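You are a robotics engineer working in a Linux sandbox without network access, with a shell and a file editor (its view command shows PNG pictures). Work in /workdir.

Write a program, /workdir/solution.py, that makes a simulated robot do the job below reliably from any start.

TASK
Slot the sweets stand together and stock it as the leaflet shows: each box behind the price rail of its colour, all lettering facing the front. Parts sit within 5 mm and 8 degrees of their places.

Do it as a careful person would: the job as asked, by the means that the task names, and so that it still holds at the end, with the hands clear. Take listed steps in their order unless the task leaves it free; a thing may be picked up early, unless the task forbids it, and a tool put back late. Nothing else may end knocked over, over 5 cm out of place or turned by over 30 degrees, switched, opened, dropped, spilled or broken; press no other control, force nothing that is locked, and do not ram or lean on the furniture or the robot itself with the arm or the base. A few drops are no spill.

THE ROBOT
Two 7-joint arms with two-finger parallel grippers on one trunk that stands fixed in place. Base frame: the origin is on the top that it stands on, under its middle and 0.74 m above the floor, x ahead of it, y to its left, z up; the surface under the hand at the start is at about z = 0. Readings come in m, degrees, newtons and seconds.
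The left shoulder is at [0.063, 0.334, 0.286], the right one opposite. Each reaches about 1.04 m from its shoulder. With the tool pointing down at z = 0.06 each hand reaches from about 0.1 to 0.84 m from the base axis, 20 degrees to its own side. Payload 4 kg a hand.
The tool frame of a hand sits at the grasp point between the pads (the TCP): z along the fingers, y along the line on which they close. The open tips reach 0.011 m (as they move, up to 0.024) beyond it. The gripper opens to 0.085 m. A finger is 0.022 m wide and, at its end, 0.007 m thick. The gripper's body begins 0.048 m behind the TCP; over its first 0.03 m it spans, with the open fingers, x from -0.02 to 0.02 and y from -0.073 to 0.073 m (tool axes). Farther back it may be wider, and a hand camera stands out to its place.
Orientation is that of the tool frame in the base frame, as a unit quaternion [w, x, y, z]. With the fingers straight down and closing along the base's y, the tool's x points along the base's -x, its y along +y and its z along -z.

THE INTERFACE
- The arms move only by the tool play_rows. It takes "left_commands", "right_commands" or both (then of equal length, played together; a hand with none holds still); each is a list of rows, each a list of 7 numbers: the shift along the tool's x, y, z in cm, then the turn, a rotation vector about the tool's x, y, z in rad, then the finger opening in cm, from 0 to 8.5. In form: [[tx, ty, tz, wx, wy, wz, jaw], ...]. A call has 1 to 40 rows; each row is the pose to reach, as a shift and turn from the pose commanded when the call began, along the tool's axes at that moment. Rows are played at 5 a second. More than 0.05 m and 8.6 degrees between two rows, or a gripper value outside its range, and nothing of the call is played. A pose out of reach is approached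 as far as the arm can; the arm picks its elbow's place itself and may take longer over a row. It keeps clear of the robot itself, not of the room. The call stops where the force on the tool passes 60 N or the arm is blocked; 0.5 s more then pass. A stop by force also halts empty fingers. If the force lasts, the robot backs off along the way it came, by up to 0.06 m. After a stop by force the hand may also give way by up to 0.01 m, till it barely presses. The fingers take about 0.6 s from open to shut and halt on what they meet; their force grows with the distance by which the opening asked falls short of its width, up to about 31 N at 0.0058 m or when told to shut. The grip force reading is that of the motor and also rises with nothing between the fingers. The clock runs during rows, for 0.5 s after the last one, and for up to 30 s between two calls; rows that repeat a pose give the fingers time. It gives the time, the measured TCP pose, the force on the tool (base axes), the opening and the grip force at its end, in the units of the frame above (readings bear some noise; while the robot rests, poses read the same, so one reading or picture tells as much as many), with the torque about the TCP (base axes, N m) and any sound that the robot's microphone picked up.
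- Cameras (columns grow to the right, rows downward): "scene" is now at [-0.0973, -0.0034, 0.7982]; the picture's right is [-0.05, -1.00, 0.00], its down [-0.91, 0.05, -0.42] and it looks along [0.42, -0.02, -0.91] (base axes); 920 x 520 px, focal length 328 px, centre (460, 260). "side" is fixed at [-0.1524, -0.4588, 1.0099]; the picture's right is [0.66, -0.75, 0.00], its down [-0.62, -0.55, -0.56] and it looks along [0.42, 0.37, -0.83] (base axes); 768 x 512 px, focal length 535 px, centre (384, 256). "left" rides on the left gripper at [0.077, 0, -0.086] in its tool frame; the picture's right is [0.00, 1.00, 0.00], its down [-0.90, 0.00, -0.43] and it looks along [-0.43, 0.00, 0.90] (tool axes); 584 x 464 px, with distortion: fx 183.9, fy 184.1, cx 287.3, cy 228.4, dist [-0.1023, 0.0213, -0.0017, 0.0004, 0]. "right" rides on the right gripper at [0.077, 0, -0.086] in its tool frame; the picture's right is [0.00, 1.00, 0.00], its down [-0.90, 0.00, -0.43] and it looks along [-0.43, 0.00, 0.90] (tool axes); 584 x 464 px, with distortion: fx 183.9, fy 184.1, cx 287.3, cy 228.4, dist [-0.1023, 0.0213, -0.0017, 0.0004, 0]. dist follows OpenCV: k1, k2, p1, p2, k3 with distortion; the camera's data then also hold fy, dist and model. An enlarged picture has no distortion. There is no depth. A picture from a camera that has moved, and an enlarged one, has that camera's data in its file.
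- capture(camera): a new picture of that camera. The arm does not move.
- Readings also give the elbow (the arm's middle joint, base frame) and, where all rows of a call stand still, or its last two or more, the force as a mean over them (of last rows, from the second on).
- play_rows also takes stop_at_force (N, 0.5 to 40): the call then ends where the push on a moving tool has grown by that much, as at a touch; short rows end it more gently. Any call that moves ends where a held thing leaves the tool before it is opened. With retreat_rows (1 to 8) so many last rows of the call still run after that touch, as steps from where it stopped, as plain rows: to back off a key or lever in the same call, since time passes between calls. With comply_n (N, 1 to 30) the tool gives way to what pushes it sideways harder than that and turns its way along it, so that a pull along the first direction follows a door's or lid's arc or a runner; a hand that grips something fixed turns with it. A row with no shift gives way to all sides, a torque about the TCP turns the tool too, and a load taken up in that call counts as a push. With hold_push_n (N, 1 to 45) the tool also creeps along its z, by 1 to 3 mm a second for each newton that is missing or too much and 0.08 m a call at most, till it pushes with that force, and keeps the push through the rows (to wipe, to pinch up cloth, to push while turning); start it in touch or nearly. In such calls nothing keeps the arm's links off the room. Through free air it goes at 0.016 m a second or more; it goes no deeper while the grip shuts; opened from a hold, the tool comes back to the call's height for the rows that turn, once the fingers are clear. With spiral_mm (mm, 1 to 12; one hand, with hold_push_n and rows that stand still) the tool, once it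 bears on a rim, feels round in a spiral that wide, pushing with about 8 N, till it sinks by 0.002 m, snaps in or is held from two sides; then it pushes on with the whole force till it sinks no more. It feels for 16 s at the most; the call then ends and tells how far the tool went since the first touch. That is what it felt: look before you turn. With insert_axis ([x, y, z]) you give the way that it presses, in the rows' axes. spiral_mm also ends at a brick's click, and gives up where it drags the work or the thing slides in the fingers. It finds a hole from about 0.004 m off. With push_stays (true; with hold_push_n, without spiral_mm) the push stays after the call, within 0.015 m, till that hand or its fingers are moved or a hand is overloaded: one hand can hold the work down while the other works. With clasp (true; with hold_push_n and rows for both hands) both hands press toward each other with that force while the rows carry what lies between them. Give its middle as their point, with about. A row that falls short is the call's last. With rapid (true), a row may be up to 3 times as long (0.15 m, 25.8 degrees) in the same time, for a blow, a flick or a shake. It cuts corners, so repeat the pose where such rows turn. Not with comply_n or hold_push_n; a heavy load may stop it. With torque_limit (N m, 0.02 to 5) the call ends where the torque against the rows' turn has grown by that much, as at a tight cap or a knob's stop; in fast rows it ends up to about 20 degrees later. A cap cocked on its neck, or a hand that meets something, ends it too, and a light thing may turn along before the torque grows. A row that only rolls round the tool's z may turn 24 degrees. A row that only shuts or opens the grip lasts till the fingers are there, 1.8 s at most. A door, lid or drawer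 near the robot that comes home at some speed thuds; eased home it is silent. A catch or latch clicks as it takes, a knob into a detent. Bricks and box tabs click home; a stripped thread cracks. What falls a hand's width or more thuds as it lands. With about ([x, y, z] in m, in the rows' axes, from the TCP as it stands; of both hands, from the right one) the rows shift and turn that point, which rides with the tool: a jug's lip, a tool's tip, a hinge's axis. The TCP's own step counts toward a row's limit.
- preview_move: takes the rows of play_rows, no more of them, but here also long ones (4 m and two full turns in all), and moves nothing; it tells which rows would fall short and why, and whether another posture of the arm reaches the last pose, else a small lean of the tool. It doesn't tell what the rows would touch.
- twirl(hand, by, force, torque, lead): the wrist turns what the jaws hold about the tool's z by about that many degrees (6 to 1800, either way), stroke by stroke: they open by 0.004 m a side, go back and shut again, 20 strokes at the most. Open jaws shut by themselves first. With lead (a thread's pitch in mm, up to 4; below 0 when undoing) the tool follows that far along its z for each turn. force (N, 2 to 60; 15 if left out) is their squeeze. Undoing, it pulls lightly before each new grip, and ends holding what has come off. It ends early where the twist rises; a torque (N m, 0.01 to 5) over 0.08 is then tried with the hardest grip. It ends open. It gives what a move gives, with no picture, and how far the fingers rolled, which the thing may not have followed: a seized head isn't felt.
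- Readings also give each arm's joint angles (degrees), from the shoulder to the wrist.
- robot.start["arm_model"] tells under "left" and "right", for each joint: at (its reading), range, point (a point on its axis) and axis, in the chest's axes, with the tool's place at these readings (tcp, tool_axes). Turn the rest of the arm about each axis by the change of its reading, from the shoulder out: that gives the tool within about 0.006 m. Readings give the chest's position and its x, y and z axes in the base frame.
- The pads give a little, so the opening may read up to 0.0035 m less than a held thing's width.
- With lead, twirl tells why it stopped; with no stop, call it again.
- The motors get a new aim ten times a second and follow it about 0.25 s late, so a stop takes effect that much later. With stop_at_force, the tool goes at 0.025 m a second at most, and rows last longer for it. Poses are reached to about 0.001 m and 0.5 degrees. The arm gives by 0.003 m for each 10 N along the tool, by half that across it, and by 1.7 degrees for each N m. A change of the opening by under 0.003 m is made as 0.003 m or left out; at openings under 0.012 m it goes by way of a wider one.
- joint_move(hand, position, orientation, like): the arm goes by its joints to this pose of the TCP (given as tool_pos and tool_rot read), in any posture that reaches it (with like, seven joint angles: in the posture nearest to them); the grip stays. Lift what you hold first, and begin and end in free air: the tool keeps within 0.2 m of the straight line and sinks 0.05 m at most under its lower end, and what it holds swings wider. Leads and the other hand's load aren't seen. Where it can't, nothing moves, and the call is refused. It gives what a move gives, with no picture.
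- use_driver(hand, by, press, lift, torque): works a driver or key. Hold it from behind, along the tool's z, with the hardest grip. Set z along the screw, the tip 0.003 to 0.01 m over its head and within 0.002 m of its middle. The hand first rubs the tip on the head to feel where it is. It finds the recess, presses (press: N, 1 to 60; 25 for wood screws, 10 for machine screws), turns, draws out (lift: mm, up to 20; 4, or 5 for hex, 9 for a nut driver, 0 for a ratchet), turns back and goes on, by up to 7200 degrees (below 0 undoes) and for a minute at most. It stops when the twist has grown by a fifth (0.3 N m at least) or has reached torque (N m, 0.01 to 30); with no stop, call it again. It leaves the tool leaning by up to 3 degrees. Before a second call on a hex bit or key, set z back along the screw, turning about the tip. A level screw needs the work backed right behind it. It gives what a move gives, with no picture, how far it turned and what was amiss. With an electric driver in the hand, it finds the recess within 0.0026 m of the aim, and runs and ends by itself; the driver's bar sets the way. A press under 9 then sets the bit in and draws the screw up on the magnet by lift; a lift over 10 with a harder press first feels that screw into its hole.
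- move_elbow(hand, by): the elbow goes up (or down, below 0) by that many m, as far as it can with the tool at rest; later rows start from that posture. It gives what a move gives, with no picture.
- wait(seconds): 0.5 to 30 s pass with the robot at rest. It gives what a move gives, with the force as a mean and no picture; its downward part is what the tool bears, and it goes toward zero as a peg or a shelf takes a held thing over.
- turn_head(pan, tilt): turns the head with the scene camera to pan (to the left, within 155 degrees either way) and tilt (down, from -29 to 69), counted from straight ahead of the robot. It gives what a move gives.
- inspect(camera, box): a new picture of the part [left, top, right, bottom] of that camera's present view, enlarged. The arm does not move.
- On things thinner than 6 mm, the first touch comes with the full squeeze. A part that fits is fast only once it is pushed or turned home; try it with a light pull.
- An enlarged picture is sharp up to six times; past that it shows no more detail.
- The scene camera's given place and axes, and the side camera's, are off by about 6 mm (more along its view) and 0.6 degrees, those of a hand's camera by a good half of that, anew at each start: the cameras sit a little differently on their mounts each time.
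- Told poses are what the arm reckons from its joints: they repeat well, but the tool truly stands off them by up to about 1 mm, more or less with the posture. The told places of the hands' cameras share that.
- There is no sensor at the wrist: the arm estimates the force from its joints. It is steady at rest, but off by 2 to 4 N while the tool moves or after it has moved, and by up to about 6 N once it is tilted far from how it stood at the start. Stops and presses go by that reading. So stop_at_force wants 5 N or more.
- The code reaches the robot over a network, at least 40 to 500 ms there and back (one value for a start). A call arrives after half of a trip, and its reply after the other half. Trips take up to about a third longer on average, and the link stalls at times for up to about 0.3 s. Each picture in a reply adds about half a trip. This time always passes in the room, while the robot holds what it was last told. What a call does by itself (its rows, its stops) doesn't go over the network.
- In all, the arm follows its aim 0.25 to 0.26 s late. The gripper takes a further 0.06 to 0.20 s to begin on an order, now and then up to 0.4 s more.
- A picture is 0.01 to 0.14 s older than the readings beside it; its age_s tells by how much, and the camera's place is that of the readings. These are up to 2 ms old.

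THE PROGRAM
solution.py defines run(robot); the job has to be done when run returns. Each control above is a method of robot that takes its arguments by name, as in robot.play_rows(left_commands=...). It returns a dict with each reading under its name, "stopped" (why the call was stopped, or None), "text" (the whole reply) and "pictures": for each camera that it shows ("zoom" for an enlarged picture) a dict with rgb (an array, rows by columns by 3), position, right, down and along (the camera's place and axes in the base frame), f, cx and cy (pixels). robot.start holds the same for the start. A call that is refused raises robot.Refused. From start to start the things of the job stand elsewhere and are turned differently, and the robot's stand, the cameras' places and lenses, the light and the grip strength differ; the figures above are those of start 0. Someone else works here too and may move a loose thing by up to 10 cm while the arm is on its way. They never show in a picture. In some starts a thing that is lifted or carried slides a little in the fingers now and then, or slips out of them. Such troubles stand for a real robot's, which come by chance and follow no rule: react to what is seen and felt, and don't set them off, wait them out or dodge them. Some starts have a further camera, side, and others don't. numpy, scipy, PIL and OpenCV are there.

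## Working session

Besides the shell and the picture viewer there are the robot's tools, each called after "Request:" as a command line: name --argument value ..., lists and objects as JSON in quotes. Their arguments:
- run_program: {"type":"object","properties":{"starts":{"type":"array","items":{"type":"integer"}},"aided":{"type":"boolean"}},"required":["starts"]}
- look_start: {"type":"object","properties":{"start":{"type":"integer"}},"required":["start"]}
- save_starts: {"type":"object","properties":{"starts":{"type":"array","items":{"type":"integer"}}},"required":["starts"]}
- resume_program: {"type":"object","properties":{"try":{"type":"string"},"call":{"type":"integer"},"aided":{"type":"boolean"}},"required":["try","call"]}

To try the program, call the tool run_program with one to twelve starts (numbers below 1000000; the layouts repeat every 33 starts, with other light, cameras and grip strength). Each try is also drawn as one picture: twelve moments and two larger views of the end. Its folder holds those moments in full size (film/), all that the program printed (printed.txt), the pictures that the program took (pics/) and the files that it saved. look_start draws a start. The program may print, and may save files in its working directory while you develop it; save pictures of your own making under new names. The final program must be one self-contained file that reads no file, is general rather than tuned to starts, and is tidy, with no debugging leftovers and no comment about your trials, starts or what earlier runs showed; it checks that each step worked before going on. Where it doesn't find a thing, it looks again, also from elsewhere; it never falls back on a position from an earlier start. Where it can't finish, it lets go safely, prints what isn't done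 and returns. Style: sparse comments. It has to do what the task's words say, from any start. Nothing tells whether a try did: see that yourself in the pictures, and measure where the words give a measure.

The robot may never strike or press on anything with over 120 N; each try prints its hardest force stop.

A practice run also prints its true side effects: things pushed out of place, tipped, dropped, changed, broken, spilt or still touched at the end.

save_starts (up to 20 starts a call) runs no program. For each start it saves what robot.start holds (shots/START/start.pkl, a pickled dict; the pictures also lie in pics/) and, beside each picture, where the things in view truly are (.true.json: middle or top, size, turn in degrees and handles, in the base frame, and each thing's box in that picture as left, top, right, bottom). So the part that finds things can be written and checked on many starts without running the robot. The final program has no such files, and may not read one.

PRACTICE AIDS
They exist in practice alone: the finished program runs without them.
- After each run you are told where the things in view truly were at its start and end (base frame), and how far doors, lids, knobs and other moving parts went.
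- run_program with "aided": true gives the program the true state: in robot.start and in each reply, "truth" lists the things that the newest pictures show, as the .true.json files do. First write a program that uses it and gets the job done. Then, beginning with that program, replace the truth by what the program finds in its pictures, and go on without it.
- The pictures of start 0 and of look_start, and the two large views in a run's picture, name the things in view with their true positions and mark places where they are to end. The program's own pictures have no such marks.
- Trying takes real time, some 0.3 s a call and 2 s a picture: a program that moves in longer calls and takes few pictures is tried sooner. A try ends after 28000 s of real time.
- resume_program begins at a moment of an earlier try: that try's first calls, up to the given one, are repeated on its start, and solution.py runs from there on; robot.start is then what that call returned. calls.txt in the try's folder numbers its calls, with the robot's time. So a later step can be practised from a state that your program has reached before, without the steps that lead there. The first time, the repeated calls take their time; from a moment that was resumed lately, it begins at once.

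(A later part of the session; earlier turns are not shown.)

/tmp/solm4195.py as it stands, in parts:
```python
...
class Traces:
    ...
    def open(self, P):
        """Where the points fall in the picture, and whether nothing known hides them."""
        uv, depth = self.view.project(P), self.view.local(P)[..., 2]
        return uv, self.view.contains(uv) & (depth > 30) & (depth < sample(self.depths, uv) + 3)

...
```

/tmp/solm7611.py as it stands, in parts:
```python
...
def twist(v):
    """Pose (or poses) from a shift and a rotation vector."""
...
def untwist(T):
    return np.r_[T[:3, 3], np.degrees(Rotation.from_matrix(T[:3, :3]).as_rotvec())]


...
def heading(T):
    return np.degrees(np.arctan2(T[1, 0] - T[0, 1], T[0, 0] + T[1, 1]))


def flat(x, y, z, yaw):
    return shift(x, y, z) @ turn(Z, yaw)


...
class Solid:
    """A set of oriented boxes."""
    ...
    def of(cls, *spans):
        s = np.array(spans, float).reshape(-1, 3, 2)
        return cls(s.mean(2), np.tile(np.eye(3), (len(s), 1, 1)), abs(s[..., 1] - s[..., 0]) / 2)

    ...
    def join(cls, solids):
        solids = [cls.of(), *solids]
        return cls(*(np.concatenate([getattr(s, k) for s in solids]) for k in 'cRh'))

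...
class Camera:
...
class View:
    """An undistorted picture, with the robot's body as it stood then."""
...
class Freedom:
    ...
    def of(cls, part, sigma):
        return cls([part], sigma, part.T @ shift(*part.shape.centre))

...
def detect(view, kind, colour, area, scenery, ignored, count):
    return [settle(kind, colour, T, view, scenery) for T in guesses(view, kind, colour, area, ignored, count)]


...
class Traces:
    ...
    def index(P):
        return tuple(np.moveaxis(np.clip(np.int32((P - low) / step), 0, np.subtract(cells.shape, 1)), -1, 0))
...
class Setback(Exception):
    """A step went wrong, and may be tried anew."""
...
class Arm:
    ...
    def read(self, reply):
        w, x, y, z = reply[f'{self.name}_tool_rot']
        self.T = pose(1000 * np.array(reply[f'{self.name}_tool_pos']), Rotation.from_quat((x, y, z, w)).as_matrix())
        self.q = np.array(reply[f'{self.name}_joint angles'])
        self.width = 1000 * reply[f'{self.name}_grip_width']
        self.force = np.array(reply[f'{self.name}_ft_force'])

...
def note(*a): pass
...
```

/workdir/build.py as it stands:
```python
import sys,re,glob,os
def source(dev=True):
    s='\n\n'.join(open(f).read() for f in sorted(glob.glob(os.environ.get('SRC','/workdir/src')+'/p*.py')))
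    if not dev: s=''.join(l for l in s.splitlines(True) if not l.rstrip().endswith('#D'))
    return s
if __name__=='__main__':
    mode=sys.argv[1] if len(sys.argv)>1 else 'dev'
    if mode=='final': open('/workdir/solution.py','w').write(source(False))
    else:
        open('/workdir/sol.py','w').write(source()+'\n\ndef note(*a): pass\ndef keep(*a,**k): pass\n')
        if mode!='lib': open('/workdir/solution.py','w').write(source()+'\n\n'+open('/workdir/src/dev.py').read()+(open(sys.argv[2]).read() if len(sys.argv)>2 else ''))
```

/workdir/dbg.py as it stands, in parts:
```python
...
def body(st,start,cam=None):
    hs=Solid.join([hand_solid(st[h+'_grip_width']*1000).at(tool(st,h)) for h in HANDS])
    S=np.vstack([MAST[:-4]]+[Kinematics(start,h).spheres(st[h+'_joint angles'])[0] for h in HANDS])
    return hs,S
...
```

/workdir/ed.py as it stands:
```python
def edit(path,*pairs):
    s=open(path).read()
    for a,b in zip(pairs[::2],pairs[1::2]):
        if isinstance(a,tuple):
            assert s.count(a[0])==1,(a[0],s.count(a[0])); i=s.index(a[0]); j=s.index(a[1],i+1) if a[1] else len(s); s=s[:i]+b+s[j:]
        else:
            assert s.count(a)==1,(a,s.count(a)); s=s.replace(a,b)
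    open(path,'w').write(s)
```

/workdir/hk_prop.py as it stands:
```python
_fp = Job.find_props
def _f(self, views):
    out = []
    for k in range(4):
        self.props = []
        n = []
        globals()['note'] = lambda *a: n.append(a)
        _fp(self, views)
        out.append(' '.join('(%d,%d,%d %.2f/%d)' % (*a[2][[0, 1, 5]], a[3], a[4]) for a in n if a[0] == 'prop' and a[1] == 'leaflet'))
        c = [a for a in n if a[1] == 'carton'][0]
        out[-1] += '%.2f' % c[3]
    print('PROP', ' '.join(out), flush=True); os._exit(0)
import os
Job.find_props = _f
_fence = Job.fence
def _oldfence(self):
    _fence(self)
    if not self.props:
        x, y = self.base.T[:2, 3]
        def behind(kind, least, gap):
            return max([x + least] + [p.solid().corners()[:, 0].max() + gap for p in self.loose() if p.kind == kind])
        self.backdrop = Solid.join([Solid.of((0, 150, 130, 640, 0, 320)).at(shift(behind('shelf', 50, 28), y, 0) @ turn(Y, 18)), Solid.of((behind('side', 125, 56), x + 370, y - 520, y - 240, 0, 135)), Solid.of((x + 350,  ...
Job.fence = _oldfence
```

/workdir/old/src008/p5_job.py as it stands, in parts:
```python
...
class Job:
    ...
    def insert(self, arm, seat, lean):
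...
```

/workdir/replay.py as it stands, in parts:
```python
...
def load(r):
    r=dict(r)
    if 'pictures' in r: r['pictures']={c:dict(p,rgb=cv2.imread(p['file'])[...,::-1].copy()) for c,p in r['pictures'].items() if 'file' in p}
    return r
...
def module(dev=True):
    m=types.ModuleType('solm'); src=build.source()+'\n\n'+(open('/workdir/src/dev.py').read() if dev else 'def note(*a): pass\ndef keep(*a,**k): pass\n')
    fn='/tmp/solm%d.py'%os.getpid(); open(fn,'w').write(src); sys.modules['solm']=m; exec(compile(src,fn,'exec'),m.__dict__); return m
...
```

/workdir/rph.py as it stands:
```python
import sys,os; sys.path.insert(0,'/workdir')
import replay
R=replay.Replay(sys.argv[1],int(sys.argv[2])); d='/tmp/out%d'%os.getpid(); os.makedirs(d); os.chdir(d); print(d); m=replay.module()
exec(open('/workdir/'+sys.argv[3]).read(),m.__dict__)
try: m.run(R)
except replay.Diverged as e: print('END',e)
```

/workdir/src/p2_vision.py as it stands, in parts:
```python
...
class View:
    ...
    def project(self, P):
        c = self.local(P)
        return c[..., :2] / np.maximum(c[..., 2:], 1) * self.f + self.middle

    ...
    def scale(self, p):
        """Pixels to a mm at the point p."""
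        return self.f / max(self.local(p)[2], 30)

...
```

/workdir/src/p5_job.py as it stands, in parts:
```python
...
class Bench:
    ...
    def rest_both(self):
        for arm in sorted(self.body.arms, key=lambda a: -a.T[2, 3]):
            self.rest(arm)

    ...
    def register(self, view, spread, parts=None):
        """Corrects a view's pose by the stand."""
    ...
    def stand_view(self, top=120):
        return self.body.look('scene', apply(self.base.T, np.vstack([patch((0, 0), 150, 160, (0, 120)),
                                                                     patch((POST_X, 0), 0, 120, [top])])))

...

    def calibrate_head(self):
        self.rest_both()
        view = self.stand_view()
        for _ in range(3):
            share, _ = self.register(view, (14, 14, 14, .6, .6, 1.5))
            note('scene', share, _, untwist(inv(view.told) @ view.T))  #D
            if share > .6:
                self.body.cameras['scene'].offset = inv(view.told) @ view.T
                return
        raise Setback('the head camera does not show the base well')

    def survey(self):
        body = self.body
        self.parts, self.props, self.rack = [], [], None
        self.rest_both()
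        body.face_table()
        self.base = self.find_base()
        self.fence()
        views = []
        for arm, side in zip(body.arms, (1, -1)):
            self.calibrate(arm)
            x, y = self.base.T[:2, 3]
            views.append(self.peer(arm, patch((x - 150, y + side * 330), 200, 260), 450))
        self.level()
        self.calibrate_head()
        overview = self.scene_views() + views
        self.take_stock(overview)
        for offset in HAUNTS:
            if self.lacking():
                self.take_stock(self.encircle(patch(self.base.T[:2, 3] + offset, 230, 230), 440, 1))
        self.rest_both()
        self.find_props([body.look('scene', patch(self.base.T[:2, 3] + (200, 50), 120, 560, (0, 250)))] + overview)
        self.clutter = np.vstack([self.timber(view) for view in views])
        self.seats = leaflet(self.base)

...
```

View /workdir/runs/021_start64/pics/038_zoom.png

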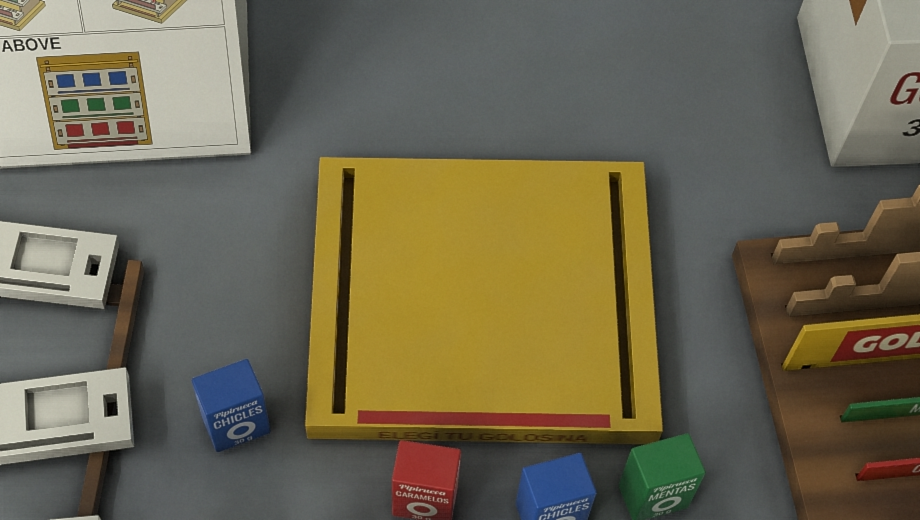

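```bash
cd /workdir; cat > t_head.py <<'E'
import sys,json,cv2,numpy as np; sys.path.insert(0,'/workdir')
import replay
m=replay.module(False); np.set_printoptions(suppress=True,precision=2,linewidth=200)
def pic(f):
    p=json.load(open(f+'.json')); p['rgb']=cv2.imread(f+'.png')[...,::-1].copy(); return p
d='runs/021_start64/pics/'
cam=m.Camera(pic(d+'005_scene'))
for n in ('006','038'):
    v=m.View(pic(d+n+'_zoom'),cam,m.Solid.of(),np.zeros((0,4)))
    for p,s,a in m.detect(v,'base','yellow',(50,800,-600,600),m.Solid.of(),None,2): print(n,m.untwist(p.T),s,a)
for n in ('009','012','014','018','025','028','030','033'):
    c=m.Camera(pic(d+'000_left'))
    v=m.View(pic(d+n+'_zoom'),c,m.Solid.of(),np.zeros((0,4)))
    for p,s,a in m.detect(v,'base','yellow',(150,700,-300,300),m.Solid.of(),None,1): print(n,m.untwist(p.T),round(s,2),round(a))
E
python3 t_head.py; grep -h "\] scene" runs/01[5-9]*/log.txt runs/020*/log.txt | sed -E 's/.*scene ([0-9.]{4})[0-9]* ([0-9]+)[0-9.]* /\1 \2 /' | sort | head -60
```

```text
006 [424.17 -60.4   -1.51  -0.14  -0.16  -1.14] 0.9206631875674244 186.3422291636467
038 [424.12 -60.66  -2.16  -0.06  -0.27  -1.1 ] 0.8266613698700671 167.31626126170158
009 [420.26 -40.44   1.7    0.13  -0.32  -0.47] 0.93 159
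012 [413.15 -40.3   -0.46   0.36  -0.04  -0.41] 0.83 152
014 [417.58 -43.69   1.56  -0.35  -0.09  -0.39] 0.87 158
018 [416.53 -37.24   1.04   0.28  -0.04  -0.47] 0.76 123
025 [418.43 -39.38  -1.84  -0.42  -0.15   0.25] 0.73 133
028 [417.66 -38.11  -1.38   0.36  -0.15   0.34] 0.96 163
030 [417.46 -40.17  -1.63  -0.     0.52   0.18] 0.96 167
033 [418.07 -38.29  -1.88   0.06  -0.39   0.27] 0.79 134
0.78 156 [ 3.62 -1.04  2.97 -0.51  0.46  0.3 ]
0.78 156 [-0.8  -3.44  7.06 -0.1   0.07 -0.38]
0.79 157 [-6.66 -5.42 -5.5   0.67  0.06  0.47]
0.80 153 [ 5.17 -0.86  3.87 -0.2  -0.2   0.15]
0.80 160 [-1.55 -3.74 -2.    0.05  0.24  0.11]
0.80 165 [-6.58  8.51  7.73 -0.44  0.31  0.87]
0.81 155 [-1.73  7.42 -3.28  0.53  0.39  0.47]
0.81 155 [-4.73  3.37 -8.03 -0.67 -0.06 -0.  ]
0.81 161 [-3.04 -6.31  6.22 -0.29 -0.18 -0.05]
0.81 161 [-4.4  -2.73 -0.53  0.    0.72  0.39]
0.81 171 [ -8.18   4.83 -14.04   0.83   0.46  -0.23]
0.81 171 [-10.76   6.24  -5.24   0.1    0.1    0.69]
0.82 155 [ 0.24 -2.8  -2.82  0.16 -0.    0.06]
0.82 163 [-4.56 -3.12 -7.6  -0.21  0.01  0.72]
0.82 172 [ 0.42  1.47  8.9   0.19 -0.44  0.09]
0.82 173 [ 2.25  3.12 -8.54  0.05  0.24  0.5 ]
0.82 173 [-1.79  4.45  6.    0.25  0.01  0.56]
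0.82 173 [-4.17  3.5  -2.2   0.04 -0.46  0.06]
0.83 160 [-0.02  1.42  4.31  0.21 -0.19  0.39]
0.83 162 [ 3.3   2.53 -5.16  0.31  0.02  0.41]
0.83 170 [-6.28 -0.7   5.5  -0.    0.21 -0.03]
0.83 174 [-5.14 -8.   -4.95  0.09  0.02  0.24]
0.83 175 [ -3.31   4.58 -13.34  -0.35  -0.13   0.27]
0.83 175 [ 1.81  1.34  4.89 -0.05  0.02  0.36]
0.83 175 [-2.39  1.34 -4.42  0.6  -0.08  0.86]
0.83 176 [-2.22  5.65 -6.99  0.04  0.51  0.33]
0.84 156 [ 1.22  1.23 -6.24  0.05  0.3  -0.47]
0.84 156 [ 1.36  6.51 -0.93 -0.25  0.69 -0.21]
0.84 159 [  0.75   9.8  -19.14  -0.77  -0.25   0.23]
0.84 162 [-3.24  1.   -8.26  0.13  0.16  0.51]
0.84 162 [-6.12 -2.95 12.55 -0.49  0.36  1.16]
0.84 163 [ -2.28   7.01 -13.66  -0.26   0.15   0.17]
0.84 164 [1.71 2.06 5.12 0.38 0.09 0.88]
0.84 165 [-3.22 -0.2   4.81  0.08 -0.05  0.08]
0.84 166 [-3.19 -0.94 -3.23 -0.01  0.04 -0.62]
0.84 173 [-1.65  1.4   4.34 -0.1   0.77  0.28]
0.84 176 [-1.46 -9.45  5.45  0.08  0.6   0.6 ]
0.84 177 [ 5.86  3.98  1.46 -0.18  0.66  0.41]
0.84 177 [-2.04  8.44 -3.22  0.27  0.1  -0.17]
0.84 177 [-3.3   6.16 -4.81 -0.22  0.23  0.18]
0.85 165 [ 3.63  1.43 -1.9   0.11 -0.03 -0.56]
0.85 173 [ -2.02  -2.23 -12.57   0.28   0.2   -0.15]
0.85 173 [-1.14 -1.15 -6.7  -0.1   0.31  0.22]
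0.85 173 [-1.83 -1.21  5.97  0.39  0.05  0.09]
0.85 173 [-6.23  1.37  0.79 -0.18  0.12  0.23]
0.85 179 [ 0.33  0.04  5.47 -0.39 -0.36  0.69]
0.85 179 [ 1.01  6.98  4.75  0.09  0.23 -0.05]
0.86 180 [-4.69 -4.45  2.01  0.29  0.48 -0.08]
0.86 182 [-11.31   5.88   5.57   0.26   0.7   -0.09]
0.87 178 [  2.51  -2.85 -15.14   0.35  -0.23   0.02]
0.87 179 [-1.82  2.41 -0.09  0.24 -0.04  0.51]
0.88 180 [ 1.3   0.26  4.84 -0.37  0.38 -0.05]
```

```bash
cd /workdir; cat > /tmp/e.py <<'E'
from ed import edit
edit('src/p5_job.py','''        view = self.stand_view()
        for _ in range(3):
            share, _ = self.register(view, (14, 14, 14, .6, .6, 1.5))
''','''        view, (x, y) = self.stand_view(), self.base.T[:2, 3]
        for seen, share, _ in detect(view, 'base', 'yellow', (x - 250, x + 250, y - 250, y + 250), Solid.of(), None, 1):
            if share > .6:
                view.T = self.base.T @ inv(flat(*seen.T[:2, 3], 0, heading(seen.T))) @ view.T
        for _ in range(3):
            share, _ = self.register(view, (14, 14, 14, .6, .6, 1.5))
''')
E
PYTHONPATH=/workdir python3 /tmp/e.py; sed -n '/^def oblong/,/^def grid/p' src/p2_vision.py
cat > hk_head.py <<'E'
exec(open('/workdir/hk_prop.py').read().split('Job.find_props = _f')[1])
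_ch = Job.calibrate_head
def _c(self):
    self.rest_both()
    view = self.stand_view(); told = view.told
    self.rest_both = lambda: None
    self.stand_view = lambda: view
    rng, out, ref = np.random.default_rng(1), [], None
    for k in range(13):
        e = rng.normal(size=6) * (12, 12, 16, 1.2, 1.2, 1.2) * bool(k)
        view.told = view.T = told @ twist(e)
        try:
            _ch(self)
            ref = view.T if ref is None else ref
            P = np.array([[200, 400, 0], [250, -450, 0.]]); uv = view.project(P); T = view.T; view.T = ref
            out.append('%.0f' % (norm(view.project(P) - uv, axis=1).max() / view.scale(P[0])))
        except Setback: out.append('FAIL')
    print('HEAD', untwist(inv(told) @ ref), ' '.join(out), flush=True); os._exit(0)
import os
Job.calibrate_head = _c
E
ls -d runs/020_* | xargs -P2 -I{} sh -c 'echo {} $(python3 rph.py {} 60 hk_head.py 2>&1 | grep -a "HEAD\|Error\|Diverged:") $(grep -m1 "] scene" {}/log.txt | cut -d[ -f3)'
```

```text
def oblong(length, width, yaw, step):
    n = int(np.hypot(length, width) / 2 / step) + 2
    x, y = np.mgrid[-n:n + 1, -n:n + 1] * step
    c, s = np.cos(np.radians(yaw)), np.sin(np.radians(yaw))
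    return abs(c * x + s * y) - width / 2, abs(c * y - s * x) - length / 2


# Levels at which the colour must show, then the footprint along y and x, and the foot's height.
FOOTPRINTS = {'base': ((22,), 240, 224, 0), 'shelf': ((18,), 220, 56, 8), 'header': ((66,), 230, 5, 6),
              'rail': ((34,), 170, 5, 10), 'box': ((6, 28, 50), 26, 26, 0)}


def guesses(view, kind, colour, area, ignored, count):
    """Rough poses at which the view shows the part's footprint in its colour."""
    levels, length, width, foot = FOOTPRINTS[kind]
    step = 4. if kind == 'base' else 3.
    seen = view.from_above(view.open_mask(ignored), levels[-1], area, step) > .9
    if not seen.any():
        return []
    mask = view.mask(colour, area, ignored)
    cover = np.float32(np.min([view.from_above(mask, z, area, step) for z in levels], 0) * seen)
    yaws = (0,) if kind == 'box' else np.arange(-45, 45, 3.) if kind == 'base' else np.arange(-90, 90, 4.)
    best, best_yaw = np.full(cover.shape, -9., np.float32), np.zeros(cover.shape)
    for yaw in yaws:
        across, along = oblong(length, width, yaw, step)
        out = np.maximum(across, along)
        inside = np.clip(.5 - out / step, 0, 1)
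        ring = (along > 3) & (along < 30) & (across < 0) if width < 10 else (out > 3) & (out < 12)
        kernel = inside / inside.sum() - (0 if kind == 'box' else .8) * ring / ring.sum()
        if width < 10:
            behind = (across > 4) & (across < 10) & (along < 0)
            kernel -= .5 * behind / behind.sum()
        score = cv2.filter2D(cover, -1, np.float32(kernel), borderType=cv2.BORDER_CONSTANT)
        best_yaw[score > best] = yaw
        best = np.maximum(best, score)
    found = []
    x, y = np.mgrid[:best.shape[0], :best.shape[1]] * step + np.array(area[::2])[:, None, None]
    while len(found) < count and best.max() > .25:
        i = np.unravel_index(best.argmax(), best.shape)
        T = flat(x[i], y[i], foot, best_yaw[i])
        found.append(T)
        u, v = (x - x[i]) * T[0, 0] + (y - y[i]) * T[1, 0], (y - y[i]) * T[0, 0] - (x - x[i]) * T[1, 0]
        best[(abs(u) < max(25, .9 * width)) & (abs(v) < max(25, .6 * length))] = -9
    return found


def settle(kind, colour, T, view, scenery):
    """Fits a part to a rough pose; gives the part, the share of its outline that is found, and the amount."""
    if kind == 'box':
        yaws, spread = range(0, 180, 12), (12, 12, 0, 0, 0, 7)
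    else:
        yaws, spread = range(0, 360, {'shelf': 180, 'base': 90}.get(kind, 360)), (9, 14, 0, 0, 0, 4)
    parts = [Part(kind, colour, T @ turn(Z, yaw)) for yaw in yaws]
    if kind == 'box':
        moves = RANDOM.uniform(-1, 1, (250, 6)) * spread

        def promise(part):
            outline = Outline(view, part, scenery)
            return outline.score(Freedom.of(part, spread).moves(moves), 2.).max() / (outline.weights.sum() + 10)
        parts = sorted(parts, key=promise)[-3:]
    results = []
    for part in parts:
        result = locate(part, view, scenery, spread, np.add(spread, (0, 0, 1, .15, .15, 0)))
        if kind == 'shelf':
            result = locate(part, view, scenery, (4, 4, 6, 5, 14, 1.5))
        if kind == 'base':
            result = locate(part, view, scenery, (9, 9, 14, .4, .4, 1), (9, 9, 14, 1.5, 1.5, 2))
        results.append((part, *result))
    return max(results, key=lambda r: r[1] * r[2])


def detect(view, kind, colour, area, scenery, ignored, count):
    return [settle(kind, colour, T, view, scenery) for T in guesses(view, kind, colour, area, ignored, count)]


# ---------------------------------------------------------------- vision of parts that lie anyhow

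def grid(ys, zs):
runs/020_start140 HEAD [-4.44 3.45 -2.26 0.04 -0.44 0.07] 0 0 0 1 0 FAIL 0 0 0 0 0 1 0 -4.17 3.5 -2.2 0.04 -0.46 0.06]
runs/020_start141 HEAD [ -2.19 7.21 -13.66 -0.25 0.14 0.18] 0 0 0 0 0 0 0 0 0 0 1 0 0 -2.28 7.01 -13.66 -0.26 0.15 0.17]
runs/020_start142 HEAD [ 3.59 2.68 -5.1 0.32 -0. 0.42] 0 0 0 0 0 0 0 0 0 0 0 0 0 3.3 2.53 -5.16 0.31 0.02 0.41]
runs/020_start143 HEAD [ 2.61 -2.92 -15.13 0.34 -0.23 0.02] 0 0 0 0 0 0 0 0 0 0 0 0 0 2.51 -2.85 -15.14 0.35 -0.23 0.02]
runs/020_start144 HEAD [-10.74 6.37 -5.15 0.11 0.1 0.69] 0 0 0 1 0 FAIL 0 0 0 0 0 1 0 -10.76 6.24 -5.24 0.1 0.1 0.69]
runs/020_start145 HEAD [ 0.84 7.03 4.77 0.1 0.24 -0.05] 0 0 0 0 0 FAIL 0 0 0 0 0 8 0 1.01 6.98 4.75 0.09 0.23 -0.05]
runs/020_start146 HEAD [-1.41 -9.56 5.4 0.07 0.6 0.6 ] 0 0 0 0 0 FAIL 0 0 0 0 0 10 0 -1.46 -9.45 5.45 0.08 0.6 0.6 ]
runs/020_start147 HEAD [-5.94 -0.65 5.54 0. 0.19 -0.03] 0 0 0 0 0 FAIL 0 0 0 0 0 0 0 -6.28 -0.7 5.5 -0. 0.21 -0.03]
runs/020_start148 HEAD [ 0.7 -2.63 -2.51 0.17 -0.04 0.05] 0 0 0 1 0 1 0 0 0 0 0 0 0 0.24 -2.8 -2.82 0.16 -0. 0.06]
runs/020_start149 HEAD [-3.32 6.21 -4.8 -0.22 0.23 0.18] 0 0 0 0 0 FAIL 0 0 0 0 0 0 0 -3.3 6.16 -4.81 -0.22 0.23 0.18]
runs/020_start150 HEAD [-4.39 -0.23 -3.73 0.49 0.06 0.82] 0 1 1 2 1 1 1 1 2 1 2 2 0 -2.39 1.34 -4.42 0.6 -0.08 0.86]
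runs/020_start151 HEAD [-1.59 -3.55 -1.91 0.06 0.25 0.11] 0 0 0 0 0 0 0 0 0 1 0 0 0 -1.55 -3.74 -2. 0.05 0.24 0.11]
```

```bash
cd /workdir; cat > /tmp/e.py <<'E'
from ed import edit
s=open('src/p5_job.py').read()
a=s.index('    def calibrate_head'); b=s.index('    def survey')
s=s[:a]+'''    def calibrate_head(self):
        """Finds how the head's camera sits, from the base as the hands have measured it."""
        self.rest_both()
        view, (x, y), results = self.stand_view(), self.base.T[:2, 3], []
        eye, found = view.T, detect(view, 'base', 'yellow', (x - 250, x + 250, y - 250, y + 250), Solid.of(), None, 1)
        for T in [self.base.T] + [T for seen, _, _ in found for T in (seen.T, flat(*seen.T[:2, 3], 0, heading(seen.T)))]:
            view.T = self.base.T @ inv(T) @ eye
            for _ in range(2):
                result = self.register(view, (14, 14, 14, .6, .6, 1.5))
            results.append((view.T, *result))
        T, share, _ = max(results, key=merit)
        note('scene', share, _, untwist(inv(view.told) @ T), [round(r[1], 2) for r in results])  #D
        if share < .6:
            raise Setback('the head camera does not show the base well')
        self.body.cameras['scene'].offset = inv(view.told) @ T

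'''+s[b:]
open('src/p5_job.py','w').write(s)
E
PYTHONPATH=/workdir python3 /tmp/e.py; ls -d runs/020_* | xargs -P2 -I{} sh -c 'echo {} $(python3 rph.py {} 60 hk_head.py 2>&1 | grep -a "HEAD\|Error\|Diverged:") $(grep -m1 "] scene" {}/log.txt | cut -d[ -f3)'
```

```text
runs/020_start140 HEAD [-4.15 3.45 -2.29 0.04 -0.46 0.07] 0 0 0 0 0 FAIL 0 0 0 0 0 0 0 -4.17 3.5 -2.2 0.04 -0.46 0.06]
runs/020_start141 HEAD [ -2.43 7.02 -13.65 -0.26 0.16 0.17] 0 0 0 0 0 0 0 0 0 0 0 0 0 -2.28 7.01 -13.66 -0.26 0.15 0.17]
runs/020_start142 HEAD [ 3.43 2.76 -5.07 0.32 0.01 0.41] 0 0 0 0 0 0 0 0 0 0 0 0 0 3.3 2.53 -5.16 0.31 0.02 0.41]
runs/020_start143 HEAD [ 2.5 -3.04 -15.2 0.33 -0.22 0.01] 0 0 0 0 0 0 0 0 0 0 0 0 0 2.51 -2.85 -15.14 0.35 -0.23 0.02]
runs/020_start144 HEAD [-10.58 6.37 -5.2 0.11 0.09 0.69] 0 0 0 0 0 0 0 0 0 0 0 0 0 -10.76 6.24 -5.24 0.1 0.1 0.69]
runs/020_start145 HEAD [ 0.64 7.18 4.9 0.11 0.25 -0.05] 0 0 0 0 0 19 0 0 0 0 0 0 0 1.01 6.98 4.75 0.09 0.23 -0.05]
runs/020_start146 HEAD [-1.75 -9.45 5.56 0.08 0.62 0.6 ] 0 0 0 0 0 FAIL 0 0 0 0 0 0 0 -1.46 -9.45 5.45 0.08 0.6 0.6 ]
runs/020_start147 HEAD [-6.17 -0.56 5.53 0.01 0.2 -0.04] 0 0 0 0 0 0 0 0 0 0 0 0 0 -6.28 -0.7 5.5 -0. 0.21 -0.03]
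runs/020_start148 HEAD [ 0.77 -2.62 -2.47 0.17 -0.04 0.04] 0 0 0 0 0 0 0 0 0 0 0 0 0 0.24 -2.8 -2.82 0.16 -0. 0.06]
runs/020_start149 HEAD [-3.5 6.19 -4.78 -0.22 0.24 0.18] 0 0 0 0 0 0 0 0 0 0 0 0 0 -3.3 6.16 -4.81 -0.22 0.23 0.18]
runs/020_start150 HEAD [-1.94 1.73 -4.15 0.63 -0.11 0.85] 0 0 0 0 0 0 0 0 0 0 0 0 0 -2.39 1.34 -4.42 0.6 -0.08 0.86]
runs/020_start151 HEAD [-1.66 -3.6 -1.9 0.06 0.25 0.11] 0 0 0 0 0 0 0 0 0 0 0 0 0 -1.55 -3.74 -2. 0.05 0.24 0.11]
```

```bash
cd /workdir; df -h . | tail -1; python3 build.py dev; cp solution.py old/sol022.py; rm -rf old/src022; cp -r src old/src022
```

```text
/dev/vda        252G  8.8G   73G  11% /
```

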